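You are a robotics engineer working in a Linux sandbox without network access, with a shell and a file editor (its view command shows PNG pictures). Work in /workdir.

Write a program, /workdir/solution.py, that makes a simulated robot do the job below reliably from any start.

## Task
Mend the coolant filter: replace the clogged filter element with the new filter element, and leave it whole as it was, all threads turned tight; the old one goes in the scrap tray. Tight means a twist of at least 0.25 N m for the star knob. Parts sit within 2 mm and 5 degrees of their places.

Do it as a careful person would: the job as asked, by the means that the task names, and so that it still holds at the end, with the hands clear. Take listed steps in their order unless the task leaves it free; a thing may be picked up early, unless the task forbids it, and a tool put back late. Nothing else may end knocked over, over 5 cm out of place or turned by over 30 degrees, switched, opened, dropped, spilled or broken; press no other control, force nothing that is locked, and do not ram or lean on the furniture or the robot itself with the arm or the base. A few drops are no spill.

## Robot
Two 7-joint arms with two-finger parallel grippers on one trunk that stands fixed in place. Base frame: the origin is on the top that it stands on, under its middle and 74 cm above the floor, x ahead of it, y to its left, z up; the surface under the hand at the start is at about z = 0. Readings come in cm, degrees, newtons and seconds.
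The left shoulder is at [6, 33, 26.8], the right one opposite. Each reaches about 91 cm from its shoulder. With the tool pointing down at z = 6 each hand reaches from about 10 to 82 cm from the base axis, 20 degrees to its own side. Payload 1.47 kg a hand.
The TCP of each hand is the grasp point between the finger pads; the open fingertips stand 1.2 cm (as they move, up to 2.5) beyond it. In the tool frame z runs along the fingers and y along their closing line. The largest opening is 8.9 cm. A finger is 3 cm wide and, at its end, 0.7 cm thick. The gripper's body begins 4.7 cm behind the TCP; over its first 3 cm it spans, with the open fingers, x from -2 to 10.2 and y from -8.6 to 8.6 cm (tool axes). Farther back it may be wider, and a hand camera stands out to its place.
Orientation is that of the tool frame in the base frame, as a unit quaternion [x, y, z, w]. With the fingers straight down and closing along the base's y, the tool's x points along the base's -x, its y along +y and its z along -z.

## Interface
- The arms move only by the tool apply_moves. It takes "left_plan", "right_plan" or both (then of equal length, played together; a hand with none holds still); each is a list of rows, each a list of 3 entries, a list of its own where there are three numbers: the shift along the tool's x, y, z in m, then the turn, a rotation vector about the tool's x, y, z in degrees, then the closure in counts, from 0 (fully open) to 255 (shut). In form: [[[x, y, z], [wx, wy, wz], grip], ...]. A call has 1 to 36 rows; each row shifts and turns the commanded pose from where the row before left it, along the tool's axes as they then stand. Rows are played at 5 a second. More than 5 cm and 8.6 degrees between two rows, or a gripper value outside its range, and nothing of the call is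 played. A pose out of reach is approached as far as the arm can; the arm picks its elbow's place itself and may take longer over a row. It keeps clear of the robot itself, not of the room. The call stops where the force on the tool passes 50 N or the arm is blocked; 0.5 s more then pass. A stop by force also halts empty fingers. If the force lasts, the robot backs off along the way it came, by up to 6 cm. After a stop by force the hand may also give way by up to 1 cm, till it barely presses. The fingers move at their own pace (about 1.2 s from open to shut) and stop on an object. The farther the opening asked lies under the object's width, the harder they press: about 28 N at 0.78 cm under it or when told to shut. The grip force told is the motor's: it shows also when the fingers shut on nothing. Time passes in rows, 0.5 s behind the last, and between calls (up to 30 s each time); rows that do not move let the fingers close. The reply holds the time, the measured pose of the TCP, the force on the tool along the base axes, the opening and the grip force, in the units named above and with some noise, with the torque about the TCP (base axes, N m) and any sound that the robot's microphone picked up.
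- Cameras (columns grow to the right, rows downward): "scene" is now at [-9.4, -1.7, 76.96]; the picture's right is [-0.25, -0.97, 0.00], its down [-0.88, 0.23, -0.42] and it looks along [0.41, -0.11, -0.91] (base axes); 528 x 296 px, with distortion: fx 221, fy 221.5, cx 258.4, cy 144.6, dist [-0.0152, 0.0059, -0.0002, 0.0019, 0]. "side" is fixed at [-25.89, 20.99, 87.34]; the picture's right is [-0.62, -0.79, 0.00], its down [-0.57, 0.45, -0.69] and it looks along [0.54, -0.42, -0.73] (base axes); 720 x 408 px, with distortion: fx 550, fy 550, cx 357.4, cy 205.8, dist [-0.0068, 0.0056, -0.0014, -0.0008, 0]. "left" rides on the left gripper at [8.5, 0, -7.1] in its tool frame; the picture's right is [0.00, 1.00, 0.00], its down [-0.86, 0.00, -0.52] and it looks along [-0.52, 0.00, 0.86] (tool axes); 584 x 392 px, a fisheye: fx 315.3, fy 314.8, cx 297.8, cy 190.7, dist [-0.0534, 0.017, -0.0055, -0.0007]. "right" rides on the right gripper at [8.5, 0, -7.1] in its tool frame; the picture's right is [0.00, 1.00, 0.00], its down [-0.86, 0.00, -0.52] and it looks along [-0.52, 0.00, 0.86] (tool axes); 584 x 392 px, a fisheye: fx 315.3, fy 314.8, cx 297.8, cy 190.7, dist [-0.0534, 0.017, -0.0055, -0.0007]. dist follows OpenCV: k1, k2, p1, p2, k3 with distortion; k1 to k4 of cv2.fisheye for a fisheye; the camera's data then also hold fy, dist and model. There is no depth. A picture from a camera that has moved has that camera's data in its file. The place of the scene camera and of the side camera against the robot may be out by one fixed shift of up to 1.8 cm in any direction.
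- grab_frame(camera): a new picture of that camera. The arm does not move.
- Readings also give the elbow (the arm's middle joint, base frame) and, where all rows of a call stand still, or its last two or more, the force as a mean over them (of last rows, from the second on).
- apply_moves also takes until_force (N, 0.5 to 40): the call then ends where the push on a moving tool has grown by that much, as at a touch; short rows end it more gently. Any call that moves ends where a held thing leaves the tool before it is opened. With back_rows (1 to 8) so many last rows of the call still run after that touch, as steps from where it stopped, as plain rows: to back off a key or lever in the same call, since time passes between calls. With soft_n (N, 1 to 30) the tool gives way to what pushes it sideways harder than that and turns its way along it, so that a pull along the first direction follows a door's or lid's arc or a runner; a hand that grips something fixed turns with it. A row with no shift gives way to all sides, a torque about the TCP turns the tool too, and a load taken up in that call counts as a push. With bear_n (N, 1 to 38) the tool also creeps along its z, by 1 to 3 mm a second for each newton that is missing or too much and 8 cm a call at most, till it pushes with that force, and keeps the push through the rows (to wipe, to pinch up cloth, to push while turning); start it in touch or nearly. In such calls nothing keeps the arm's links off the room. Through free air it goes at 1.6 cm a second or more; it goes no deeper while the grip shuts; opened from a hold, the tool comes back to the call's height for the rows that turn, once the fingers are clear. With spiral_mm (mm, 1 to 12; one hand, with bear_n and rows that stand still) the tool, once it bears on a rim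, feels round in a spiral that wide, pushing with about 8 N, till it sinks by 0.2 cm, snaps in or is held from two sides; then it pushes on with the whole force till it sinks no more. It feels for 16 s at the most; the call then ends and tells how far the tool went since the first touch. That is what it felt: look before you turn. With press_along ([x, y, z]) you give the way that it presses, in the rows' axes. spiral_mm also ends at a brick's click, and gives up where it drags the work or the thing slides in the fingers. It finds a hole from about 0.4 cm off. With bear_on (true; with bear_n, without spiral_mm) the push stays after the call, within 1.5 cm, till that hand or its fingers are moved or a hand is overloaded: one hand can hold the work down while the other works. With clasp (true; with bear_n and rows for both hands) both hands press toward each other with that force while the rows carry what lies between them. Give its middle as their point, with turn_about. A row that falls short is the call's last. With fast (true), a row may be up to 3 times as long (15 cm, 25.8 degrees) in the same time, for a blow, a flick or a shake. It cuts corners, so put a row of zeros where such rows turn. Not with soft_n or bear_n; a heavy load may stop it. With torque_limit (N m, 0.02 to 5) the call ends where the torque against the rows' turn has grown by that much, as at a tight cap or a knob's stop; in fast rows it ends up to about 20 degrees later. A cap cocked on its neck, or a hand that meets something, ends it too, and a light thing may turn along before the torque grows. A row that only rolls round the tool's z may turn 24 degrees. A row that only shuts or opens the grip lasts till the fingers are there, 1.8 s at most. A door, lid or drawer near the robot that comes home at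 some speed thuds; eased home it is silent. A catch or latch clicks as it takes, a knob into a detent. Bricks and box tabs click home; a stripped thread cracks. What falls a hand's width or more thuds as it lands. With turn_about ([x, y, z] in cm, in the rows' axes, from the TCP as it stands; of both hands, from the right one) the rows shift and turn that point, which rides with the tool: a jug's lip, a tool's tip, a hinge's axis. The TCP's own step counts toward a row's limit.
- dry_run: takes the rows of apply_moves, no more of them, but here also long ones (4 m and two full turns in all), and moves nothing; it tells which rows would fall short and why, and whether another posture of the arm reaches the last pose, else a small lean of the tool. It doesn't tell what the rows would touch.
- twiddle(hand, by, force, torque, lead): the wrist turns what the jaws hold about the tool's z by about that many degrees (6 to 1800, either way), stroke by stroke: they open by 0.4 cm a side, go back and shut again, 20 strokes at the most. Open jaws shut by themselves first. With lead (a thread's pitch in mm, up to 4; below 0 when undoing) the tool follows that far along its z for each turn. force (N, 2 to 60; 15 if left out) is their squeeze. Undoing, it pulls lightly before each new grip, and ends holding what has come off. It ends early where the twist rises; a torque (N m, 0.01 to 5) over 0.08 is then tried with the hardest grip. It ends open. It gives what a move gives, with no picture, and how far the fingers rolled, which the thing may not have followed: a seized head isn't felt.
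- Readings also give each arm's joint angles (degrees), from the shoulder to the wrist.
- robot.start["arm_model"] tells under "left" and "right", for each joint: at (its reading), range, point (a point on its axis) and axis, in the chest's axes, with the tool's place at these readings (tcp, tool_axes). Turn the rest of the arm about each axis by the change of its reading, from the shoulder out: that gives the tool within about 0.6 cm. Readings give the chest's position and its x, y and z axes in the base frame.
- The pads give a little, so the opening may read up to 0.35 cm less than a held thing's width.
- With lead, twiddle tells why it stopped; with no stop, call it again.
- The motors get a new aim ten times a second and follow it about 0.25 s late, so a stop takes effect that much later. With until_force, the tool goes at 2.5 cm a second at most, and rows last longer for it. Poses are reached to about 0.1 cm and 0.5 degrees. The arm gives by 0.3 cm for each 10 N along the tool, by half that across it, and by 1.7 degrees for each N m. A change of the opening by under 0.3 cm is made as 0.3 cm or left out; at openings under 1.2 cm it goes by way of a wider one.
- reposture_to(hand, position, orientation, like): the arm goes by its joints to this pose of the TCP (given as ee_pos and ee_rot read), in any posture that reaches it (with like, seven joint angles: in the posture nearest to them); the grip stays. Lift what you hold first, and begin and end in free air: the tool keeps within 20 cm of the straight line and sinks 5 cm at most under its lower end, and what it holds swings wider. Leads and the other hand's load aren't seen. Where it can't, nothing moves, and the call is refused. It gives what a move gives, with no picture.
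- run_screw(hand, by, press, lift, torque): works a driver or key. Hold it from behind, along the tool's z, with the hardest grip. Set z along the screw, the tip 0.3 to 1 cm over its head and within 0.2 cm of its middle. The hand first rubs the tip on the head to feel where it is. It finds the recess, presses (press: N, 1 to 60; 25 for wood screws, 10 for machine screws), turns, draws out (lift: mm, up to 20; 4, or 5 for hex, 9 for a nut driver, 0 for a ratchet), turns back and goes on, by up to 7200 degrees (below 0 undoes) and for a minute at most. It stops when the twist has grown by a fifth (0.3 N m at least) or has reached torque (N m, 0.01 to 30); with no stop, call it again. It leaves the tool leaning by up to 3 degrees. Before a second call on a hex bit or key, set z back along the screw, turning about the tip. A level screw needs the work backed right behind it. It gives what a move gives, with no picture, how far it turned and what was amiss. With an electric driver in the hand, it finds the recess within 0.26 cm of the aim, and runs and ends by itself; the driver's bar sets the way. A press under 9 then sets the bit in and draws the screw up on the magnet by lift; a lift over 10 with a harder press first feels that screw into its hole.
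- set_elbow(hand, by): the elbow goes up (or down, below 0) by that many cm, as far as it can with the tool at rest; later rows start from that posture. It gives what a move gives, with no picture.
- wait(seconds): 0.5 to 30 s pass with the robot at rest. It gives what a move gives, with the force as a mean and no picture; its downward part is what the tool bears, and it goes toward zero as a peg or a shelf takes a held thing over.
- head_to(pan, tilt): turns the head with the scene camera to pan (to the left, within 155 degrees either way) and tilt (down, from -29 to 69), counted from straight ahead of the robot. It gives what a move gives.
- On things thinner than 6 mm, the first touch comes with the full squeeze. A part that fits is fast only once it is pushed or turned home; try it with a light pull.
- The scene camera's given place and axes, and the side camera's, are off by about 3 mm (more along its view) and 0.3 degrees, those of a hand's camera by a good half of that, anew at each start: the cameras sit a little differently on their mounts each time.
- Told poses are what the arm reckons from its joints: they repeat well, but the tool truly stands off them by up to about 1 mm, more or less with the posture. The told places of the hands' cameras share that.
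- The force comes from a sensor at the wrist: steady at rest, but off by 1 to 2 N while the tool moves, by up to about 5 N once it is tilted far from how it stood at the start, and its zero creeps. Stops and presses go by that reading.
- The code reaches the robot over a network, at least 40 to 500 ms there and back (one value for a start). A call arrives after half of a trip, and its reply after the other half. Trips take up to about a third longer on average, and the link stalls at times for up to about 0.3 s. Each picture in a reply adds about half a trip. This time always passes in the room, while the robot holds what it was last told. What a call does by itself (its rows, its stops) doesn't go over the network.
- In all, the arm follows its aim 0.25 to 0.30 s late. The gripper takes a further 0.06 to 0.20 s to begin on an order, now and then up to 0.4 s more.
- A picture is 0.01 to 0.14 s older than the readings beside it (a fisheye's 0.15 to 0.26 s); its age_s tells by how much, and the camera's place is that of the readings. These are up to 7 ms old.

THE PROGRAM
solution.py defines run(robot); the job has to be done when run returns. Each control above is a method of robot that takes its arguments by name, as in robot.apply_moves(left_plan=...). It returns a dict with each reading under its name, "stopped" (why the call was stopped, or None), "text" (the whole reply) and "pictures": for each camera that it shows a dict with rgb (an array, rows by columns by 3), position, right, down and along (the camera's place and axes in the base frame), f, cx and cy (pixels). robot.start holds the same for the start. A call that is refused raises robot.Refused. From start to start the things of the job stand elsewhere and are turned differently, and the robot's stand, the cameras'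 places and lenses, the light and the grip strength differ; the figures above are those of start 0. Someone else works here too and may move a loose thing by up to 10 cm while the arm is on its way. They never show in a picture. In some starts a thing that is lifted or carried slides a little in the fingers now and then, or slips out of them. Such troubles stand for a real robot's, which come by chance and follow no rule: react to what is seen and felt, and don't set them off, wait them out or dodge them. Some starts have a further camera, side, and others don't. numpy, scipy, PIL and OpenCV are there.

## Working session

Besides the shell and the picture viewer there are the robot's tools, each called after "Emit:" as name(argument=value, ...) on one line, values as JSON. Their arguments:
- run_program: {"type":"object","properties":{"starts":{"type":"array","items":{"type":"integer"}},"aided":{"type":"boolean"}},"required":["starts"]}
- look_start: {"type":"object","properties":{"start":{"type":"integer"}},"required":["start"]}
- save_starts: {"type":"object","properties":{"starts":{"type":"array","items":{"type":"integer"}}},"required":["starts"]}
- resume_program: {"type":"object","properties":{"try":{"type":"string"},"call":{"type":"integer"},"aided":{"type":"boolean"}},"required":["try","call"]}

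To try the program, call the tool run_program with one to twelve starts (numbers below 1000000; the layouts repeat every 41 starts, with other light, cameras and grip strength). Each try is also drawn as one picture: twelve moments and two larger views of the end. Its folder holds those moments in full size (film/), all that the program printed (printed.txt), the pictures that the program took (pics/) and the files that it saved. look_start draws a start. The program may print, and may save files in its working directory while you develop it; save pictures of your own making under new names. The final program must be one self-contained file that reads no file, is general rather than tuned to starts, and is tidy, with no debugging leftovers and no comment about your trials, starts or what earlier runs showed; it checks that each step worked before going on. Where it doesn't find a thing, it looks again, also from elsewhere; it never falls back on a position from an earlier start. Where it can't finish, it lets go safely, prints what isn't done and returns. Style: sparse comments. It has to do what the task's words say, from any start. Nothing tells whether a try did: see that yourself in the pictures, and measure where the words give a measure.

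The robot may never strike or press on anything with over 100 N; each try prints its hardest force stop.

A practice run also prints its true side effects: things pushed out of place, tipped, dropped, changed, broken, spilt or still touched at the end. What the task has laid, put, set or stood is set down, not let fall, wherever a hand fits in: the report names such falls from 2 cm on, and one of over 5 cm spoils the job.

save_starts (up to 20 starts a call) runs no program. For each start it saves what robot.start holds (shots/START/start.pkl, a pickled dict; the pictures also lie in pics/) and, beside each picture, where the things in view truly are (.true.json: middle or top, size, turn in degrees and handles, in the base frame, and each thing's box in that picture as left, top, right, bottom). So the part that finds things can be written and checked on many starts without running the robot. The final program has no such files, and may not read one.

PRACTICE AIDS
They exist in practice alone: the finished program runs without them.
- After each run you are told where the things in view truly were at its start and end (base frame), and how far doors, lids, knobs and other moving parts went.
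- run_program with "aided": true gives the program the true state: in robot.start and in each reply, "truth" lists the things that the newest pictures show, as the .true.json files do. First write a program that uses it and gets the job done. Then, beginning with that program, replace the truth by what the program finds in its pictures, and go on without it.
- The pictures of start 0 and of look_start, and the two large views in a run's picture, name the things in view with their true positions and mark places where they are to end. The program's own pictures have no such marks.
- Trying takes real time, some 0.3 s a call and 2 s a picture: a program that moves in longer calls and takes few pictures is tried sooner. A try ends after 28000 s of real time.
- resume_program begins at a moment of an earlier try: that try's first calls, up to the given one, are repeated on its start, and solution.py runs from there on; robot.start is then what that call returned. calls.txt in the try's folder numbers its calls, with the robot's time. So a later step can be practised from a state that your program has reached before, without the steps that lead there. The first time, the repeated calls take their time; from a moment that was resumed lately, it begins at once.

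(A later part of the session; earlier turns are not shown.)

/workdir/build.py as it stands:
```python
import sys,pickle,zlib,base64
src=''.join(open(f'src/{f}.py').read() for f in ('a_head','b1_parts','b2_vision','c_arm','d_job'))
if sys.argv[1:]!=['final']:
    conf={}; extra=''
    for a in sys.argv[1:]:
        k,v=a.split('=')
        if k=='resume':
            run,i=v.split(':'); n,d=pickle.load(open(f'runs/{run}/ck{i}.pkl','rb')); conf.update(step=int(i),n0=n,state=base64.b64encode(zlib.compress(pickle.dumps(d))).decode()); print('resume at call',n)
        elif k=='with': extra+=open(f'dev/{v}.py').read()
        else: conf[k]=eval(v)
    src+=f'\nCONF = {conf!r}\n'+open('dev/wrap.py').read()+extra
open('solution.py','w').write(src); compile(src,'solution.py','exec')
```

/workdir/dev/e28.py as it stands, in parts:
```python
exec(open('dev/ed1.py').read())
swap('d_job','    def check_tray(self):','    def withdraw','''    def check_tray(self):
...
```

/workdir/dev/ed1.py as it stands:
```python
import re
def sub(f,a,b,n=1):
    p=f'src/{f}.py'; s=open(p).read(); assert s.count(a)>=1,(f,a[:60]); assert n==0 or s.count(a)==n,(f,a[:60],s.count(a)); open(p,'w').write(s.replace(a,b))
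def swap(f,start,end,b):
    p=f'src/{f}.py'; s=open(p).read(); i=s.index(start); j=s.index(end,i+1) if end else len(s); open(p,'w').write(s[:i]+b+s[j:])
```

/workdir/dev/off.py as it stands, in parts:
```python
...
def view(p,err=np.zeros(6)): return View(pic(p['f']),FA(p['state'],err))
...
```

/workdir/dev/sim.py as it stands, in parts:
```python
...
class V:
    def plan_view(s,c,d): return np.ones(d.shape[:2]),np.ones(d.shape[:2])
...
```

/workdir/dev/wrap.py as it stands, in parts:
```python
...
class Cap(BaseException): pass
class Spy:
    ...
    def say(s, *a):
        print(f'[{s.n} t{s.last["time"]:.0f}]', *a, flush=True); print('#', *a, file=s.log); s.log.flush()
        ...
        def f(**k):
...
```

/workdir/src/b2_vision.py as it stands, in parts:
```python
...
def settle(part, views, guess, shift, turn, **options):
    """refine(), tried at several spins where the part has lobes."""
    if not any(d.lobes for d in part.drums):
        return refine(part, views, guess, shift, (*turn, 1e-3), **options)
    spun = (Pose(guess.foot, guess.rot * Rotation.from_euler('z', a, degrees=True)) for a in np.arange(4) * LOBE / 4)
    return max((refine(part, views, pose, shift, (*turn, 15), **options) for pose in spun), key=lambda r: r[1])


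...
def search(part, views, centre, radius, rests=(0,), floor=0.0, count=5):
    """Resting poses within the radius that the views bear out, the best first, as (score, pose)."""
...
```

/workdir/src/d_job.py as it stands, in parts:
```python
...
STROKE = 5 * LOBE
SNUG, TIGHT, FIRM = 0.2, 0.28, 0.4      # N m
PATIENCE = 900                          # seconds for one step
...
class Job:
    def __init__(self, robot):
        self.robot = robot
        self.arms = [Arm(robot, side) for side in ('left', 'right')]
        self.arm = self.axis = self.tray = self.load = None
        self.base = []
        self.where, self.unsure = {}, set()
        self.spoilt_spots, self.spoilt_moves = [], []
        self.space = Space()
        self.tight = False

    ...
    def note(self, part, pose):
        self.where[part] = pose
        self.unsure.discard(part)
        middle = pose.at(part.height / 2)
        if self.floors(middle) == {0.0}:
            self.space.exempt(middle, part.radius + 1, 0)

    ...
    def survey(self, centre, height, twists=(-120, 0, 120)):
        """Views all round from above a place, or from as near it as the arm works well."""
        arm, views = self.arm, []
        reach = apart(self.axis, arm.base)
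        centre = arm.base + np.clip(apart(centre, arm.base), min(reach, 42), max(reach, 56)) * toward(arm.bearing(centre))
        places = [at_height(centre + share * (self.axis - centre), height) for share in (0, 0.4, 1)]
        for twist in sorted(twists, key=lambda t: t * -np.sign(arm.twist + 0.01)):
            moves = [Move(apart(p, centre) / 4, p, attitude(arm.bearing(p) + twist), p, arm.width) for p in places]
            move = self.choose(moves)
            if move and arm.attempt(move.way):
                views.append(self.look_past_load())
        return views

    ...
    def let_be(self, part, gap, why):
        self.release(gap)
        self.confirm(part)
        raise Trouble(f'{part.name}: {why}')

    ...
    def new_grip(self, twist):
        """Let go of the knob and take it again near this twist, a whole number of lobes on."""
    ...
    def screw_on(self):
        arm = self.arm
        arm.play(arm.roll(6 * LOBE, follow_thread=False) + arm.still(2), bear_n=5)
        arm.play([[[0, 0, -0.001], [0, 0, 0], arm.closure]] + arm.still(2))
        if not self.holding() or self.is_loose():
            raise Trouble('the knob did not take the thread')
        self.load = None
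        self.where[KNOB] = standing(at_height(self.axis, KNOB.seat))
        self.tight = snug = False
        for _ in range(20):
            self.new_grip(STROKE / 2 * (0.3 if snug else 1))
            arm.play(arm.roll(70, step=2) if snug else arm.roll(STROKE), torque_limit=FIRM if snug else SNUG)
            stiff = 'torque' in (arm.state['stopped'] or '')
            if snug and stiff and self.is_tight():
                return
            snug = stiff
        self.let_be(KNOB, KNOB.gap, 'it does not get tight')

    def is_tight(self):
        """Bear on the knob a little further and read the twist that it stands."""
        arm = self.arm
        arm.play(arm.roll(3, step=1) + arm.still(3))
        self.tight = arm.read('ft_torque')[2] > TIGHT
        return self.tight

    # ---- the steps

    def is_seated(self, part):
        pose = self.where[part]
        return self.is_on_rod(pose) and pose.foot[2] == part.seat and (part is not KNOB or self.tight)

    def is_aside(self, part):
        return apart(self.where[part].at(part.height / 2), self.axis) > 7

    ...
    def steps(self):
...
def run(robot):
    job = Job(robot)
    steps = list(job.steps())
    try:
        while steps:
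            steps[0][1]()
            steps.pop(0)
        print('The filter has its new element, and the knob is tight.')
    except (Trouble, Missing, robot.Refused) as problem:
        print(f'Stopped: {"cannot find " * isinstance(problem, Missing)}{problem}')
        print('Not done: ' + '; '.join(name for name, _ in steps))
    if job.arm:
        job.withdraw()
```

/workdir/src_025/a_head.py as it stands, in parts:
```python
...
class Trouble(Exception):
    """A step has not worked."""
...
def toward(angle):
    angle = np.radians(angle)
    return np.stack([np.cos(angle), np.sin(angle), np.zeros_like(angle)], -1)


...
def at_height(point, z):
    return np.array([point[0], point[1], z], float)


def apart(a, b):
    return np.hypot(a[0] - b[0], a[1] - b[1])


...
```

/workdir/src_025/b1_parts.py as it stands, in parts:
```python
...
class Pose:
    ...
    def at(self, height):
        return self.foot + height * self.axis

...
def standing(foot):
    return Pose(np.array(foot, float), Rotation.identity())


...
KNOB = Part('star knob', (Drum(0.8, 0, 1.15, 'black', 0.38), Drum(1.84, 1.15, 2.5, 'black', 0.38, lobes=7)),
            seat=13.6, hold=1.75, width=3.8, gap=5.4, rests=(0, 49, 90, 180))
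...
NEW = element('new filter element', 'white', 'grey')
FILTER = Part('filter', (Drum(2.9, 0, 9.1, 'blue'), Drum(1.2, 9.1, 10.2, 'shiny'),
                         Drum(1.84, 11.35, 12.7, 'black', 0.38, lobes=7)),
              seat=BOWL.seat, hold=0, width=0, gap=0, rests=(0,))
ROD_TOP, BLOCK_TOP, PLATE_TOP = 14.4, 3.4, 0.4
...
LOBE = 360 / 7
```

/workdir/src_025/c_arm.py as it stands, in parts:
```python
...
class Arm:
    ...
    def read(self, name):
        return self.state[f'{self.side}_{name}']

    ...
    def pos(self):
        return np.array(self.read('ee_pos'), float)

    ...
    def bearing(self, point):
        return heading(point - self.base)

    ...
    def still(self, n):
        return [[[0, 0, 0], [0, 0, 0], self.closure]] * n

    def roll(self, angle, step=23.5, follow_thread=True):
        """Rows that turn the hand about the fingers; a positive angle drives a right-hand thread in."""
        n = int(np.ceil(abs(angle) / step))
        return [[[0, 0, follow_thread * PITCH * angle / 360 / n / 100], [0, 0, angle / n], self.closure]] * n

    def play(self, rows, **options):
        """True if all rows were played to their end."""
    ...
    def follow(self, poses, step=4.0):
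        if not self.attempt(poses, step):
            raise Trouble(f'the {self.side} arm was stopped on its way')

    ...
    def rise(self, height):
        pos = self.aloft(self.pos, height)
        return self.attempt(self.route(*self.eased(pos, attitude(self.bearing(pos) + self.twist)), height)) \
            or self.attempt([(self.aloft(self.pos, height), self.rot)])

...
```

```bash
cd /workdir; grep -ah "TQ" runs/027_*/notes.txt | cut -c1-200; for s in 147 153; do echo == $s; grep -a -B1 -A14 "Trying" runs/027_start$s/notes.txt | cut -c1-170 | head -70; grep -a "left the tool\|stopped" runs/027_start$s/log.txt | grep -av "push on\|torque grew" | cut -c1-330; done; grep -ac "seek" runs/027_*/notes.txt
```

```text
[306 t541] TQ [-0.22, 0.23, 0.22, 0.28, 0.17, 0.19, 0.2, 0.34] [11.8, 11.0, 9.7, 7.9, 6.7, 5.2, 3.6, 2.1]
[391 t911] TQ [-0.25, 0.16, 0.22, 0.18, 0.21, 0.16, 0.29, 0.27] [6.2, 5.7, 4.0, 2.8, 1.1, -0.3, -1.8, -3.3]
[312 t579] TQ [-0.24, 0.21, 0.19, 0.18, 0.17, 0.37, 0.33, 0.26] [6.4, 5.7, 4.3, 2.5, 1.0, -0.3, -2.0, -3.3]
[305 t507] TQ [-0.18, 0.2, 0.21, 0.22, 0.25, 0.22, 0.23, 0.28] [45.7, 45.1, 43.5, 42.1, 40.3, 39.0, 37.4, 36.0]
[306 t550] TQ [-0.11, 0.18, 0.2, 0.22, 0.17, 0.19, 0.25, 0.25] [12.5, 11.8, 10.3, 8.9, 7.1, 6.0, 4.3, 3.0]
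[312 t536] TQ [-0.25, 0.31, 0.34, 0.3, 0.32, 0.26, 0.32, 0.38] [1.6, 1.2, -0.3, -1.8, -3.1, -4.6, -6.1, -7.5]
[331 t590] TQ [-0.28, 0.19, 0.18, 0.16, 0.21, 0.2, 0.22, 0.23] [45.2, 44.5, 43.0, 41.5, 40.1, 38.6, 37.0, 35.8]
[355 t644] TQ [-0.1, 0.22, 0.26, 0.28, 0.28, 0.27, 0.28, 0.28] [8.7, 8.1, 6.5, 4.9, 3.4, 2.1, 0.4, -1.2]
[343 t564] TQ [-0.31, -0.03, 0.15, 0.39, 0.31, 0.01, 0.16, 0.44] [7.7, 6.8, 5.3, 3.9, 2.4, 1.0, -0.7, -1.9]
[355 t635] TQ [-0.25, 0.28, 0.23, 0.31, 0.27, 0.27, 0.3, 0.36] [6.3, 5.5, 4.2, 2.4, 1.1, -0.4, -2.0, -3.4]
[307 t611] TQ [-0.24, 0.23, 0.26, 0.25, 0.25, 0.21, 0.27, 0.3] [9.5, 9.2, 7.8, 6.2, 4.6, 3.2, 1.7, 0.2]
[307 t555] TQ [-0.12, 0.2, 0.25, 0.2, 0.29, 0.25, 0.27, 0.31] [7.4, 6.9, 5.2, 3.9, 2.3, 0.9, -0.6, -2.0]
== 147
[76 t174]   took star knob w 3.8 [24.58 -5.52 16.12] err [0.08 0.08 0.12] tilt 0/0 seen-taken [-0.16  0.    0.18] 0.4
Trying again: the left arm was stopped on its way
[99 t240]   inspect star knob [ 22.21 -10.87   1.84] -> 0.0 [ 21.91 -11.17   2.33] err [-0.19 12.73  0.83] tilt 90/48
[108 t268]   inspect star knob [ 22.08 -23.77   1.25] -> 1.15 [ 22.14 -23.87   1.48] err [ 0.04  0.03 -0.02] tilt 50/48
[108 t268] seek star knob [ 22.14 -23.87   1.48] err [ 0.04  0.03 -0.02] tilt 50/48
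[108 t268] STEP 2 take off the sealing collar  real 534
[113 t282]   confirm sealing collar True [24.55 -5.51 13.2 ] err [ 0.05 -0.01  0.  ] tilt 0/0
[120 t295]   took sealing collar w 2.24 [24.57 -5.5  13.2 ] err [ 0.07 -0.    0.  ] tilt 0/0 seen-taken [-0.07  0.04  0.02] 2.9
Trying again: the left arm was stopped on its way
[143 t354]   inspect sealing collar [ 12.79 -12.37   0.4 ] -> 1.28 [ 12.77 -12.38   0.38] err [ 0.07 -0.08 -0.02] tilt 0/0
[143 t354] seek sealing collar [ 12.77 -12.38   0.38] err [ 0.07 -0.08 -0.02] tilt 0/0
[143 t354] STEP 3 take off the filter bowl  real 700
[146 t361]   confirm filter bowl True [24.55 -5.51  8.1 ] err [ 0.05 -0.01  0.  ] tilt 0/0
[153 t375]   took filter bowl w 5.8 [24.55 -5.51  8.1 ] err [ 0.05 -0.01  0.  ] tilt 0/0 seen-taken [ 0.13 -0.   -0.28] 0.5
[157 t386]   load filter bowl w 5.8 [34.97  0.09 11.63] err [ 0.07 -0.01  0.03] tilt 0/0  
[162 t395]   confirm filter bowl True [34.98 -0.1   4.7 ] err [-0.02 -0.   -0.  ] tilt 0/0
[162 t395] STEP 4 take off the element retainer  real 786
[166 t404]   confirm element retainer True [24.55 -5.51 11.  ] err [ 0.05 -0.01  0.  ] tilt 0/0
[170 t412]   took element retainer w 2.08 [24.54 -5.51 11.  ] err [ 0.04 -0.01  0.  ] tilt 0/0 seen-taken [-0.05 -0.   -0.07] -0.2
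[174 t419]   load element retainer w 2.08 [14.93 -6.86  7.99] err [ 0.03 -0.06 -0.01] tilt 0/0  
[179 t428]   confirm element retainer True [14.97 -7.03  1.  ] err [ 0.07 -0.03  0.  ] tilt 0/0
[179 t428] STEP 5 put the clogged element in the tray  real 853
[183 t434]   confirm clogged filter element True [24.55 -5.51  7.3 ] err [ 0.05 -0.01  0.  ] tilt 0/0
79 attempt<lower_onto<set_down<one apply l  t 183.9 [13.02, -11.98, 16.37] F [0.0, -0.1, -0.1] Tz -0.01 w 0.0 16.9 J [40, 2, 42, 126, -2, 52, 2] heard: thud / stopped in row 21 (left hand): the held thing left the tool; the commanded pose is now the measured one
123 attempt<lower_onto<set_down<one apply l  t 302.1 [12.96, -11.93, 9.77] F [0.93, -1.02, -0.64] Tz -0.02 w 0.0 13.7 J [63, 9, 18, 130, -4, 41, 3] stopped in row 9 (left hand): the held thing left the tool; the commanded pose is now the measured one
159 feel<lower_onto<set_down<one apply l {'until_force': 4} t 391.4 [34.97, -0.09, 8.18] F [0.7, -0.7, -1.6] Tz -0.01 w 5.8 27.7 J [45, 8, 4, 134, -1, 38, -119] stopped in row 5 (left hand): the force on the tool changed by as much as was asked; the commanded pose now lies on the row's line, as far along as the tool got
176 feel<lower_onto<set_down<one apply l {'until_force': 4} t 424.4 [14.93, -7.01, 3.45] F [1.3, -0.7, 0.1] Tz -0.01 w 2.08 28.0 J [51, 11, 26, 142, -11, 28, 38] stopped in row 5 (left hand): the force on the tool changed by as much as was asked; the commanded pose now lies on the row's line, as far along as the tool got
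193 feel<lower_onto<scrap<one apply l {'until_force': 4} t 462.1 [29.59, -22.05, 6.9] F [0.7, -1.2, 0.5] Tz -0.02 w 4.32 27.2 J [52, 36, 18, 95, -14, 50, 8] stopped in row 5 (left hand): the force on the tool changed by as much as was asked; the commanded pose now lies on the row's line, as far along as the tool got
237 feel<fit<one apply l {'until_force': 6} t 568.1 [24.56, -5.55, 10.56] F [0.6, -0.8, 0.9] Tz -0.01 w 4.36 27.4 J [31, 3, 33, 136, -2, 41, 2] stopped in row 23 (left hand): the force on the tool changed by as much as was asked; the commanded pose now lies on the row's line, as far along as the tool got
259 feel<fit<one apply l {'until_force': 6} t 609.3 [24.53, -5.55, 13.45] F [0.7, -1.0, 0.2] Tz -0.01 w 2.04 27.8 J [30, -1, 34, 134, 1, 46, -1] stopped in row 12 (left hand): the force on the tool changed by as much as was asked; the commanded pose now lies on the row's line, as far along as the tool got
281 feel<fit<one apply l {'until_force': 6} t 658.1 [24.57, -5.6, 11.52] F [1.2, -1.1, -2.2] Tz -0.02 w 5.8 27.6 J [27, 2, 38, 135, -2, 43, 2] stopped in row 25 (left hand): the force on the tool changed by as much as was asked; the commanded pose now lies on the row's line, as far along as the tool got
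303 feel<fit<one apply l {'until_force': 6} t 698.5 [24.55, -5.52, 15.47] F [1.0, -0.7, -0.3] Tz -0.02 w 2.24 28.0 J [26, -3, 38, 133, 3, 50, -2] stopped in row 6 (left hand): the force on the tool changed by as much as was asked; the commanded pose now lies on the row's line, as far along as the tool got
330 feel<lower_onto<set_down<fit apply l {'until_force': 4} t 752.7 [16.59, -18.91, 2.97] F [1.4, -0.9, -0.6] Tz -0.01 w 3.84 28.5 J [92, 28, -2, 121, -72, 42, 133] stopped in row 5 (left hand): the force on the tool changed by as much as was asked; the commanded pose now lies on the row's line, as far along as the tool got
353 feel<fit<one apply l {'until_force': 6} t 798.6 [24.54, -5.54, 17.36] F [1.4, -1.0, -0.2] Tz -0.02 w 3.8 27.9 J [59, -4, 5, 131, 1, 53, 154] stopped in row 3 (left hand): the force on the tool changed by as much as was asked; the commanded pose now lies on the row's line, as far along as the tool got
== 153
[136 t231]   took element retainer w 2.08 [24.53 -5.52 11.  ] err [ 0.03 -0.02  0.  ] tilt 0/0 seen-taken [-0.06 -0.01 -0.06] -0.2
Trying again: the left arm was stopped on its way
[160 t284]   inspect element retainer [34.97  4.14  1.  ] -> 1.33 [35.02  4.17  1.  ] err [ 0.02 -0.03 -0.  ] tilt 0/0
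[160 t284] seek element retainer [35.02  4.17  1.  ] err [ 0.02 -0.03 -0.  ] tilt 0/0
[160 t284] STEP 5 put the clogged element in the tray  real 608
[164 t289]   confirm clogged filter element True [24.54 -5.52  7.3 ] err [ 0.04 -0.02  0.  ] tilt 0/0
[171 t300]   took clogged filter element w 4.36 [24.51 -5.53  7.3 ] err [ 0.01 -0.03  0.  ] tilt 0/0 seen-taken [ 0.08 -0.02 -0.13] 0.8
[175 t310]   load clogged filter element w 4.36 [ 23.06 -23.04  10.62] err [ 0.06 -0.04  0.02] tilt 0/0  
[180 t317]   confirm clogged filter element True [ 23.01 -23.04   3.6 ] err [ 0.11 -0.04  0.  ] tilt 0/0
[180 t317] STEP 6 fit the new filter element  real 692
[183 t322]   confirm new filter element True [11.79 -6.41  3.2 ] err [ 0.09 -0.01  0.  ] tilt 0/0
[190 t332]   took new filter element w 4.32 [11.81 -6.41  3.2 ] err [ 0.01 -0.01  0.  ] tilt 0/0 seen-taken [ 0.06 -0.02 -0.17] 1.0
[194 t337]   load new filter element w 4.32 [24.6  -5.54 18.8 ] err [ 0.   -0.04  0.  ] tilt 0/0  
[199 t347]   confirm new filter element True [24.54 -5.52  7.3 ] err [ 0.04 -0.02  0.  ] tilt 0/0
[199 t347] STEP 7 fit the element retainer  real 758
[203 t356]   confirm element retainer True [35.02  4.18  1.  ] err [ 0.02 -0.02 -0.  ] tilt 0/0
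--
[234 t408]   took filter bowl w 5.8 [48.06 25.04  4.7 ] err [ 0.06  0.04 -0.  ] tilt 0/0 seen-taken [ 0.04  0.01 -0.26] 0.3
Trying again: the filter bowl slipped out
[257 t450]   inspect filter bowl [48.33 25.6   4.7 ] -> 1.32 [48.15 25.33  4.73] err [0.05 0.03 0.03] tilt 0/0
[257 t450] seek filter bowl [48.15 25.33  4.73] err [0.05 0.03 0.03] tilt 0/0
[260 t461]   confirm filter bowl True [48.16 25.37  4.73] err [0.06 0.07 0.03] tilt 0/0
[267 t471]   took filter bowl w 5.76 [48.17 25.41  4.73] err [0.07 0.01 0.03] tilt 0/0 seen-taken [ 0.04 -0.04 -0.25] 0.4
[271 t478]   load filter bowl w 5.76 [24.65 -5.53 20.09] err [ 0.05 -0.03 -0.01] tilt 0/0  
[278 t491]   confirm filter bowl True [24.54 -5.52  8.1 ] err [ 0.04 -0.02  0.  ] tilt 0/0
[278 t491] STEP 9 fit the sealing collar  real 1068
[282 t500]   confirm sealing collar True [44.98 16.99  0.4 ] err [ 0.08 -0.01  0.  ] tilt 0/0
[288 t508]   took sealing collar w 2.2 [44.99 17.01  0.4 ] err [0.09 0.01 0.  ] tilt 0/0 seen-taken [-0.13 -0.02  0.02] 1.7
[292 t515]   load sealing collar w 2.2 [24.5  -5.49 16.11] err [-0.    0.01  0.01] tilt 0/0  
[298 t522]   confirm sealing collar True [24.54 -5.52 13.2 ] err [-0.06 -0.02  0.  ] tilt 0/0
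[298 t522] STEP 10 fit the star knob  real 1143
[302 t528]   confirm star knob True [ 15.09 -14.     1.25] err [ 0.09 -0.   -0.05] tilt 0/0
[309 t538]   took star knob w 3.8 [ 15.06 -14.01   1.25] err [ 0.06 -0.01 -0.05] tilt 0/0 seen-taken [-0.17 -0.    0.09] -0.1
82 feel<lower_onto<set_down<one apply l {'until_force': 4} t 152.1 [15.02, -14.06, 3.23] F [-0.5, 0.2, 1.4] Tz 0.0 w 3.8 27.9 J [45, 25, 34, 126, -24, 36, 17] stopped in row 5 (left hand): the force on the tool changed by as much as was asked; the commanded pose now lies on the row's line, as far along as the tool got
102 feel<lower_onto<set_down<one apply l {'until_force': 4} t 179.4 [44.97, 16.98, 2.55] F [0.1, 0.3, 1.3] Tz 0.01 w 2.24 28.0 J [10, 14, 11, 139, -6, 28, 5] stopped in row 5 (left hand): the force on the tool changed by as much as was asked; the commanded pose now lies on the row's line, as far along as the tool got
122 feel<lower_onto<set_down<one apply l {'until_force': 4} t 211.3 [48.03, 24.99, 8.12] F [-0.6, 0.5, 0.7] Tz 0.0 w 5.8 27.3 J [4, 6, 7, 137, -1, 37, 1] stopped in row 4 (left hand): the force on the tool changed by as much as was asked; the commanded pose now lies on the row's line, as far along as the tool got
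139 attempt<lower_onto<set_down<one apply l  t 236.5 [37.59, 8.63, 31.63] F [-0.1, 0.0, 0.7] Tz -0.01 w 0.0 20.6 J [16, -17, 19, 118, 5, 77, 8] heard: thud / stopped in row 10 (left hand): the held thing left the tool; the commanded pose is now the measured one
177 feel<lower_onto<scrap<one apply l {'until_force': 4} t 313.9 [22.95, -23.05, 6.92] F [-0.4, 0.1, 1.3] Tz -0.01 w 4.32 26.0 J [47, 37, 31, 98, -24, 52, 15] stopped in row 5 (left hand): the force on the tool changed by as much as was asked; the commanded pose now lies on the row's line, as far along as the tool got
196 feel<fit<one apply l {'until_force': 6} t 344.0 [24.57, -5.64, 10.62] F [-0.4, 0.4, 1.7] Tz -0.01 w 4.32 26.9 J [29, 3, 35, 136, -3, 41, 2] stopped in row 23 (left hand): the force on the tool changed by as much as was asked; the commanded pose now lies on the row's line, as far along as the tool got
218 feel<fit<one apply l {'until_force': 6} t 376.9 [24.55, -5.62, 17.69] F [-0.4, 0.3, 0.3] Tz 0.0 w 2.08 27.7 J [28, -5, 36, 130, 4, 54, -3] stopped in row 3 (left hand): the force on the tool changed by as much as was asked; the commanded pose now lies on the row's line, as far along as the tool got
219 fit<one apply l {'bear_n': 8, 'spiral_mm': 4} t 385.6 [24.57, -5.44, 13.49] F [-0.95, 0.87, 5.44] Tz -0.01 w 2.04 28.1 J [28, -2, 36, 136, 2, 45, -3] the left tool went since the first touch: [0.01, 0.12, -0.04] / stopped in row 10 (left hand): it sank and bears again, or is held from two sides; the commanded pose is now the
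220 feel<fit<one apply l {'until_force': 6} t 386.6 [24.58, -5.45, 13.49] F [-0.5, -0.1, 1.1] Tz 0.0 w 2.04 28.0 J [28, -2, 36, 136, 2, 45, -3] stopped in row 2 (left hand): the force on the tool changed by as much as was asked; the commanded pose now lies on the row's line, as far along as the tool got
235 attempt<lift<take<one apply l  t 409.8 [48.01, 25.01, 12.16] F [-0.58, 0.2, 0.76] Tz 0.0 w 4.24 1.0 J [4, 1, 7, 135, 0, 44, 0] stopped in row 4 (left hand): the held thing left the tool; the commanded pose is now the measured one
275 feel<fit<one apply l {'until_force': 6} t 487.9 [24.52, -5.56, 11.51] F [-0.4, -0.2, -0.7] Tz -0.01 w 5.76 27.7 J [15, 3, 49, 135, -3, 43, 2] stopped in row 25 (left hand): the force on the tool changed by as much as was asked; the commanded pose now lies on the row's line, as far along as the tool got
295 feel<fit<one apply l {'until_force': 6} t 519.3 [24.63, -5.54, 15.42] F [-0.4, 0.3, 1.7] Tz 0.0 w 2.2 27.6 J [15, -4, 49, 133, 4, 50, -4] stopped in row 6 (left hand): the force on the tool changed by as much as was asked; the commanded pose now lies on the row's line, as far along as the tool got
317 feel<fit<one apply l {'until_force': 6} t 551.2 [24.52, -5.6, 17.4] F [-0.6, 0.2, 2.1] Tz 0.01 w 3.8 26.8 J [10, -7, 53, 131, 6, 54, 150] stopped in row 3 (left hand): the force on the tool changed by as much as was asked; the commanded pose now lies on the row's line, as far along as the tool got
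runs/027_start146/notes.txt:0
runs/027_start147/notes.txt:3
runs/027_start148/notes.txt:0
runs/027_start149/notes.txt:0
runs/027_start150/notes.txt:0
runs/027_start151/notes.txt:0
runs/027_start152/notes.txt:1
runs/027_start153/notes.txt:2
runs/027_start154/notes.txt:0
runs/027_start155/notes.txt:1
runs/027_start156/notes.txt:0
runs/027_start157/notes.txt:0
```

```bash
cd /workdir; cat > dev/tq2.py <<'EOF'

def _unscrew(self):
    arm = self.arm; self.load = None
    def sweep(name, step, n, until=9):
        out = []
        for i in range(n):
            arm.play(arm.roll(step, step=2) + arm.still(3)); t = arm.read('ft_torque')[2]; out.append(f'{arm.twist:.0f}:{t:.2f}')
            if 'heard' in arm.state['text']: out.append('HEARD')
            if abs(t) > until: break
        self.robot.say('TQ', name, ' '.join(out), 'z', arm.pos[2], 'Fz', arm.read('wrist_force')[2])
    self.new_grip(0)
    sweep('in', 1.5, 4)
    sweep('out', -4, 30)
    sweep('in', 4, 62, 1.2)
    raise Cap()
Job.unscrew = _unscrew
EOF
python3 build.py cap=1500 with=tq2
```

```text
(no output)
```

Emit:
run_program(starts=[146,148,154], aided=true)

```text
start 146: the program ran to its end; ended at 218 s after 131 calls; force stops 0; side effects: filter knob is still touched; picture: runs/028_start146/film.png
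truly, at the start (base frame, cm): new filter element middle [7.7, -9.4, 3.2], turned -175.0 degrees; filter bowl middle [19.5, -0.5, 8.1], turned -90.0 degrees; sealing collar middle [19.5, -0.5, 13.2], turned -90.0 degrees; star knob middle [19.5, -0.5, 14.8], turned -90.0 degrees; filter scrap top [23.1, -18.3, 0.4], turned -79.0 degrees; leaflet middle [57.2, -18.7, 13.3], turned -93.0 degrees; white air tube middle [28.5, -42.3, 0.4]; white plug middle [42.9, -42.5, 0.6], turned -90.0 degrees; scrap tray middle [23.1, -18.3, 1.5], turned -79.0 degrees; red air tube middle [28.5, -47.8, 0.4]; red plug middle [42.9, -48.0, 0.6], turned -90.0 degrees
truly, at the end (base frame, cm): new filter element middle [7.7, -9.4, 3.2], turned -175.0 degrees; filter bowl middle [19.5, -0.5, 8.1], turned -90.0 degrees; sealing collar middle [19.5, -0.5, 13.2], turned -90.0 degrees; star knob middle [19.5, -0.5, 14.8], turned -132.0 degrees; filter scrap top [23.1, -18.3, 0.4], turned -79.0 degrees; scrap tray middle [23.1, -18.3, 1.5], turned -79.0 degrees; leaflet middle [57.2, -18.7, 13.3], turned -93.0 degrees
CAP reached

start 148: the program ran to its end; ended at 247 s after 141 calls; force stops 0; side effects: filter knob is still touched; picture: runs/028_start148/film.png
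truly, at the start (base frame, cm): new filter element middle [18.9, 5.5, 3.2], turned -6.0 degrees; filter bowl middle [14.1, -0.7, 8.1], turned -45.0 degrees; sealing collar middle [14.1, -0.7, 13.2], turned -45.0 degrees; star knob middle [14.1, -0.7, 14.8], turned -45.0 degrees; filter scrap top [20.7, -18.4, 0.4], turned -123.0 degrees; leaflet middle [53.8, 13.9, 13.3], turned -48.0 degrees; scrap tray middle [20.7, -18.4, 1.5], turned -123.0 degrees
truly, at the end (base frame, cm): new filter element middle [18.9, 5.5, 3.2], turned -6.0 degrees; filter bowl middle [14.1, -0.7, 8.1], turned -45.0 degrees; sealing collar middle [14.1, -0.7, 13.2], turned -45.0 degrees; star knob middle [14.1, -0.7, 14.8], turned -83.0 degrees; filter scrap top [20.7, -18.4, 0.4], turned -123.0 degrees; scrap tray middle [20.7, -18.4, 1.5], turned -123.0 degrees; leaflet middle [53.8, 13.9, 13.3], turned -48.0 degrees
CAP reached

start 154: the program ran to its end; ended at 213 s after 132 calls; force stops 0; side effects: filter knob is still touched; picture: runs/028_start154/film.png
truly, at the start (base frame, cm): new filter element middle [16.5, 30.1, 3.2], turned 157.0 degrees; filter bowl middle [29.5, 49.5, 8.1], turned -90.0 degrees; sealing collar middle [29.5, 49.5, 13.2], turned -90.0 degrees; star knob middle [29.5, 49.5, 14.8], turned -90.0 degrees; filter scrap top [30.4, 29.1, 0.4], turned -104.0 degrees
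truly, at the end (base frame, cm): new filter element middle [16.5, 30.1, 3.2], turned 157.0 degrees; filter bowl middle [29.5, 49.5, 8.1], turned -90.0 degrees; sealing collar middle [29.5, 49.5, 13.2], turned -90.0 degrees; star knob middle [29.5, 49.5, 14.8], turned -129.0 degrees; filter scrap top [30.4, 29.1, 0.4], turned -104.0 degrees; scrap tray middle [30.4, 29.1, 1.5], turned -104.0 degrees; leaflet middle [56.8, 47.1, 13.3], turned -98.0 degrees
CAP reached
```

```bash
cd /workdir; grep -ah "TQ" runs/028_*/notes.txt
```

```text
[39 t61] TQ in 24:0.08 23:0.10 22:0.10 20:0.17 z 16.69 Fz -0.1
[69 t112] TQ out 23:-0.06 27:-0.08 31:-0.02 35:-0.01 40:-0.05 44:-0.05 47:-0.03 51:-0.03 56:0.00 59:-0.01 64:-0.01 68:-0.02 71:-0.01 76:-0.02 79:-0.05 83:-0.04 88:-0.02 92:-0.03 95:-0.02 100:-0.03 104:-0.03 108:-0.04 112:-0.05 115:-0.02 120:-0.03 123:-0.01 128:-0.02 131:-0.04 136:-0.04 140:-0.05 z 16.71 Fz 1.9
[131 t218] TQ in 136:0.02 132:0.03 128:0.03 124:0.04 120:0.04 116:0.02 112:0.02 108:0.03 104:0.00 100:0.03 96:-0.01 92:0.03 88:0.03 84:0.04 80:0.02 76:0.02 72:0.04 68:0.04 64:0.04 60:0.03 56:-0.01 52:0.03 48:0.04 44:0.02 40:0.04 36:0.07 32:0.07 28:0.08 24:0.13 20:0.20 16:0.25 12:0.28 8:0.32 4:0.43 1:0.52 -3:0.34 -7:0.66 -11:0.66 -16:0.56 -20:0.22 -24:0.38 -28:0.07 -32:0.50 -35:0.62 -40:0.52 -43:0.36 -48:0.35 -52:0.24 -56:0.29 -60:0.44 -63:0.57 -68:0.32 -72:0.36 -76:0.43 -80:0.23 -84:0.12 -87:0.44 -91:0.62 -96:0.29 -100:0.48 -104:0.16 -108:0.28 z 16.63 Fz 0.5
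[49 t87] TQ in -27:0.10 -28:0.11 -30:0.14 -31:0.12 z 16.67 Fz 0.2
[79 t139] TQ out -28:-0.10 -24:-0.07 -20:-0.06 -16:-0.05 -12:-0.04 -8:-0.05 -4:-0.02 0:-0.03 4:-0.04 8:-0.03 12:-0.03 16:-0.03 20:-0.03 24:-0.03 28:-0.04 32:-0.03 36:-0.03 40:-0.02 44:-0.04 48:-0.03 52:-0.03 56:-0.01 60:-0.04 64:-0.04 68:-0.04 72:-0.04 76:-0.04 80:-0.04 84:-0.04 88:-0.04 z 16.71 Fz 1.1
[141 t247] TQ in 84:0.03 81:0.02 76:0.03 72:0.03 68:0.03 64:0.04 60:0.03 57:0.03 52:0.04 48:0.04 45:0.03 40:0.03 36:0.04 32:0.04 28:0.04 24:0.04 20:0.04 16:0.03 12:0.03 8:0.01 4:0.04 0:0.04 -4:0.04 -8:0.01 -11:0.03 -16:0.07 -19:0.07 -24:0.08 -27:0.10 -31:0.15 -35:0.20 -39:0.28 -43:0.23 -47:0.29 -51:0.38 -55:0.38 -59:0.28 -63:0.27 -67:0.12 -71:0.59 -75:0.52 -79:0.49 -83:0.45 -87:0.44 -91:0.22 -95:0.16 -99:0.25 -103:0.19 -107:0.52 -111:0.31 -115:0.33 -119:0.24 -123:0.10 -127:0.10 -131:0.28 -135:0.42 -139:0.49 -143:0.52 -147:0.49 -151:0.30 -155:0.25 -159:0.11 z 16.64 Fz -0.1
[40 t66] TQ in -27:0.09 -28:0.11 -30:0.15 -31:0.13 z 16.65 Fz 0.1
[70 t114] TQ out -28:-0.03 -24:-0.05 -20:-0.03 -16:-0.04 -12:-0.02 -8:0.00 -4:-0.03 0:0.02 4:0.03 8:0.02 12:0.01 16:-0.02 21:0.01 24:0.04 28:-0.02 32:0.04 36:0.03 40:0.00 44:0.01 48:-0.01 52:-0.01 56:-0.02 61:-0.03 64:-0.03 68:-0.03 73:-0.03 77:-0.03 80:-0.03 85:-0.03 89:-0.03 z 16.69 Fz 2.5
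[132 t213] TQ in 84:0.04 80:0.04 76:0.04 72:0.04 68:0.04 65:0.04 61:0.04 56:0.01 52:0.02 49:0.03 44:0.03 40:0.02 36:0.03 33:0.03 29:0.04 24:0.03 21:0.03 16:0.03 12:0.04 9:0.03 5:0.03 1:0.03 -4:0.04 -7:0.05 -11:0.04 -15:0.05 -19:0.06 -23:0.09 -27:0.11 -31:0.15 -35:0.23 -39:0.00 -43:0.34 -47:0.04 -51:0.29 -55:0.53 -59:0.41 -63:0.37 -67:0.28 -71:0.25 -75:0.24 -79:0.31 -83:0.33 -87:0.35 -91:0.35 -95:0.20 -99:0.14 -103:0.20 -107:0.38 -111:0.31 -115:0.50 -119:0.23 -123:0.37 -128:0.27 -131:0.22 -135:0.25 -138:0.38 -143:0.24 -147:0.11 -151:0.07 -155:0.00 -159:0.09 z 16.6 Fz 0.7
```

```bash
cd /workdir; cat > dev/e29.py <<'EOF'
exec(open('dev/ed1.py').read())
sub('d_job','SNUG, TIGHT, FIRM = 0.2, 0.28, 0.4      # N m','SNUG, TIGHT, FIRM = 0.2, 0.3, 0.38      # N m')
swap('d_job','        self.tight = snug = False','    # ---- the steps','''        self.twist = 0.0
        for _ in range(16):
            self.new_grip(STROKE / 2)
            arm.play(arm.roll(STROKE), torque_limit=SNUG)
            if 'torque' in (arm.state['stopped'] or '') and self.tighten():
                return
        self.let_be(KNOB, KNOB.gap, 'it does not get tight')

    def tighten(self):
        """Turn the knob on in small steps. The twist is read at rest, as it reads higher while the knob turns."""
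        arm = self.arm
        self.new_grip(LOBE)
        for _ in range(18):
            arm.play(arm.roll(3, step=1.5) + arm.still(3))
            self.twist = max(self.twist, arm.read('ft_torque')[2])
            if self.twist > FIRM:
                break
        return self.twist > TIGHT

''')
sub('d_job','self.tight = False','self.twist = 0.0')
sub('d_job','(part is not KNOB or self.tight)','(part is not KNOB or self.twist > TIGHT)')
sub('d_job','self.twist','self.knob_torque',0)
sub('d_job',"print('The filter has its new element, and the knob is tight.')","print(f'The filter has its new element, and the knob is tight at {job.knob_torque:.2f} N m.')")
sub('c_arm',"raise Trouble(f'the {self.side} arm was stopped on its way')","raise Trouble(self.state['stopped'] or f'the {self.side} arm could not go on')")
EOF
python3 dev/e29.py; grep -n "knob_torque" src/d_job.py; python3 build.py cap=2700; awk 'length>120{print FILENAME": "FNR": "$0}' src/*.py
```

```text
135:        self.knob_torque = 0.0
741:        self.knob_torque = 0.0
755:            self.knob_torque = max(self.knob_torque, arm.read('ft_torque')[2])
756:            if self.knob_torque > FIRM:
758:        return self.knob_torque > TIGHT
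764:        return self.is_on_rod(pose) and pose.foot[2] == part.seat and (part is not KNOB or self.knob_torque > TIGHT)
850:        print(f'The filter has its new element, and the knob is tight at {job.knob_torque:.2f} N m.')
src/d_job.py: 8:     grids = [np.meshgrid(*(np.linspace(a, b, int(np.ceil((b - a) / (2.1 if box[2][0] > -10 else 4))) + 1) for a, b in box))
src/d_job.py: 55:             self.room = np.array([cv2.distanceTransform(m, cv2.DIST_L2, 5) - cv2.distanceTransform(1 - m, cv2.DIST_L2, 5)
src/d_job.py: 233:         centre = arm.base + np.clip(apart(centre, arm.base), min(reach, 42), max(reach, 56)) * toward(arm.bearing(centre))
src/d_job.py: 285:                 pose, quality = settle(FILTER, close, pose, (1, 1, 0.01), (0.01, 0.01), calibrate=self.arm, reaches=reaches)
src/d_job.py: 334:         poses = [standing(at_height(self.axis, z)) for z in np.arange(part.seat, min(part.seat + 4.5, ROD_TOP + 0.2), 0.25)]
src/d_job.py: 411:             pose = Pose(pose.foot + sight * (known.at(part.height / 2) - middle)[2] / sight[2], pose.rot) if score else None
src/d_job.py: 628:         fit, clear = (m[np.linalg.norm(disc - place, axis=-1) < part.radius + 1.5] for m in view.plan_view([colour], disc))
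src/d_job.py: 816:         found = [f for f in search(NEW, views, self.axis, 45, count=10) if f[0] > 0.47 and apart(f[1].foot, self.axis) > 4]
```

```bash
cd /workdir; cat > dev/e30.py <<'EOF'
exec(open('dev/ed1.py').read())
sub('d_job',"""    grids = [np.meshgrid(*(np.linspace(a, b, int(np.ceil((b - a) / (2.1 if box[2][0] > -10 else 4))) + 1) for a, b in box))
             for box in boxes]
""","""    steps = [2.1 if z[0] > -10 else 4 for _, _, z in boxes]
    grids = [np.meshgrid(*(np.linspace(a, b, int(np.ceil((b - a) / step)) + 1) for a, b in box))
             for box, step in zip(boxes, steps)]
""")
sub('d_job',"""            self.room = np.array([cv2.distanceTransform(m, cv2.DIST_L2, 5) - cv2.distanceTransform(1 - m, cv2.DIST_L2, 5)
                                  for m in masks])
""","""            to_border = partial(cv2.distanceTransform, distanceType=cv2.DIST_L2, maskSize=5)
            self.room = np.array([to_border(mask) - to_border(1 - mask) for mask in masks])
""")
sub('d_job',"""        reach = apart(self.axis, arm.base)
        centre = arm.base + np.clip(apart(centre, arm.base), min(reach, 42), max(reach, 56)) * toward(arm.bearing(centre))
""","""        usual = apart(self.axis, arm.base)
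        reach = np.clip(apart(centre, arm.base), min(usual, 42), max(usual, 56))
        centre = arm.base + reach * toward(arm.bearing(centre))
""")
sub('d_job',"""                pose, quality = settle(FILTER, close, pose, (1, 1, 0.01), (0.01, 0.01), calibrate=self.arm, reaches=reaches)
""","""                pose, _ = settle(FILTER, close, pose, (1, 1, 0.01), (0.01, 0.01), calibrate=self.arm, reaches=reaches)
""")
sub('d_job',"""        poses = [standing(at_height(self.axis, z)) for z in np.arange(part.seat, min(part.seat + 4.5, ROD_TOP + 0.2), 0.25)]
""","""        heights = np.arange(part.seat, min(part.seat + 4.5, ROD_TOP + 0.2), 0.25)
        poses = [standing(at_height(self.axis, z)) for z in heights]
""")
sub('d_job',"""            pose = Pose(pose.foot + sight * (known.at(part.height / 2) - middle)[2] / sight[2], pose.rot) if score else None
""","""            too_low = (known.at(part.height / 2) - middle)[2]
            pose = Pose(pose.foot + sight * too_low / sight[2], pose.rot) if score else None
""")
sub('d_job',"""        fit, clear = (m[np.linalg.norm(disc - place, axis=-1) < part.radius + 1.5] for m in view.plan_view([colour], disc))
""","""        inside = np.linalg.norm(disc - place, axis=-1) < part.radius + 1.5
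        fit, clear = (values[inside] for values in view.plan_view([colour], disc))
""")
sub('d_job',"""        found = [f for f in search(NEW, views, self.axis, 45, count=10) if f[0] > 0.47 and apart(f[1].foot, self.axis) > 4]
        if found:
            self.note(NEW, found[0][1])
""","""        found = [pose for score, pose in search(NEW, views, self.axis, 45, count=10)
                 if score > 0.47 and apart(pose.foot, self.axis) > 4]
        if found:
            self.note(NEW, found[0])
""")
EOF
python3 dev/e30.py;  awk 'length>120{print FILENAME": "FNR": "$0}' src/*.py; cat dev/inj.py; timeout 300 python3 dev/sim.py 5 | tail -3 | cut -c1-150;  python3 build.py cap=2700
```

```text
import random
_play = Arm.play
def play(self, rows, **options):
    s = self.robot; j = s.job
    if not hasattr(s.start, 'x') and 'plan' not in vars(s):
        s.rng = random.Random(int(s.start['pictures']['scene']['rgb'].sum()) + CONF.get('seed', 0)); s.plan = set(s.rng.sample(CONF.get('among', list(range(1, 11))), CONF.get('drops', 3))); s.say('drops planned', s.plan)
    who = [f.name for f in traceback.extract_stack()[-6:]]
    if j.load and self.width > 0.6 and s.cur in s.plan and len(rows) > 8 and not options and ('travel' in who or 'lower_onto' in who):
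        s.plan.discard(s.cur); k = s.rng.randint(4, len(rows) - 2); wide = counts(min(self.width + 1.5, MAX_OPEN))
        _play(self, rows[:k - 2] + [[r[0], r[1], wide] for r in rows[k - 2:k]] + [[[0, 0, 0], [0, 0, 0], wide]] * 2)
        _play(self, self.still(1)); self.state = s.wait(seconds=2); s.say('DROP', j.load.part.name, 'at', self.pos)
        return False
    return _play(self, rows, **options)
Arm.play = play
28 bowl 90 [10. -1.] | GET 37 r50 t162 l0 ; put 9 r52 t-92 l-0 ; GET 12 r52 t-90 l-20 ; put 8 r53 t121 l60 ; GET 0 r52 t0 l0 | over -7 calls 36 6s
28 reta 128 [10.  5.] | GET 50 r44 t162 l0 ; put 9 r52 t-90 l0 ; GET 40 r52 t-90 l-32 <[((1.3), 10)] sp0 st1> ; put 21 r48 t62 l60 ; GET 2 r49 t59 l-2
28 elem 90 [18.  5.] | GET 44 r50 t146 l-20 <[] sp27 st5> ; put 10 r49 t136 l60 ; GET 1 r48 t-90 l-0 | over -6 calls 29 3s
```

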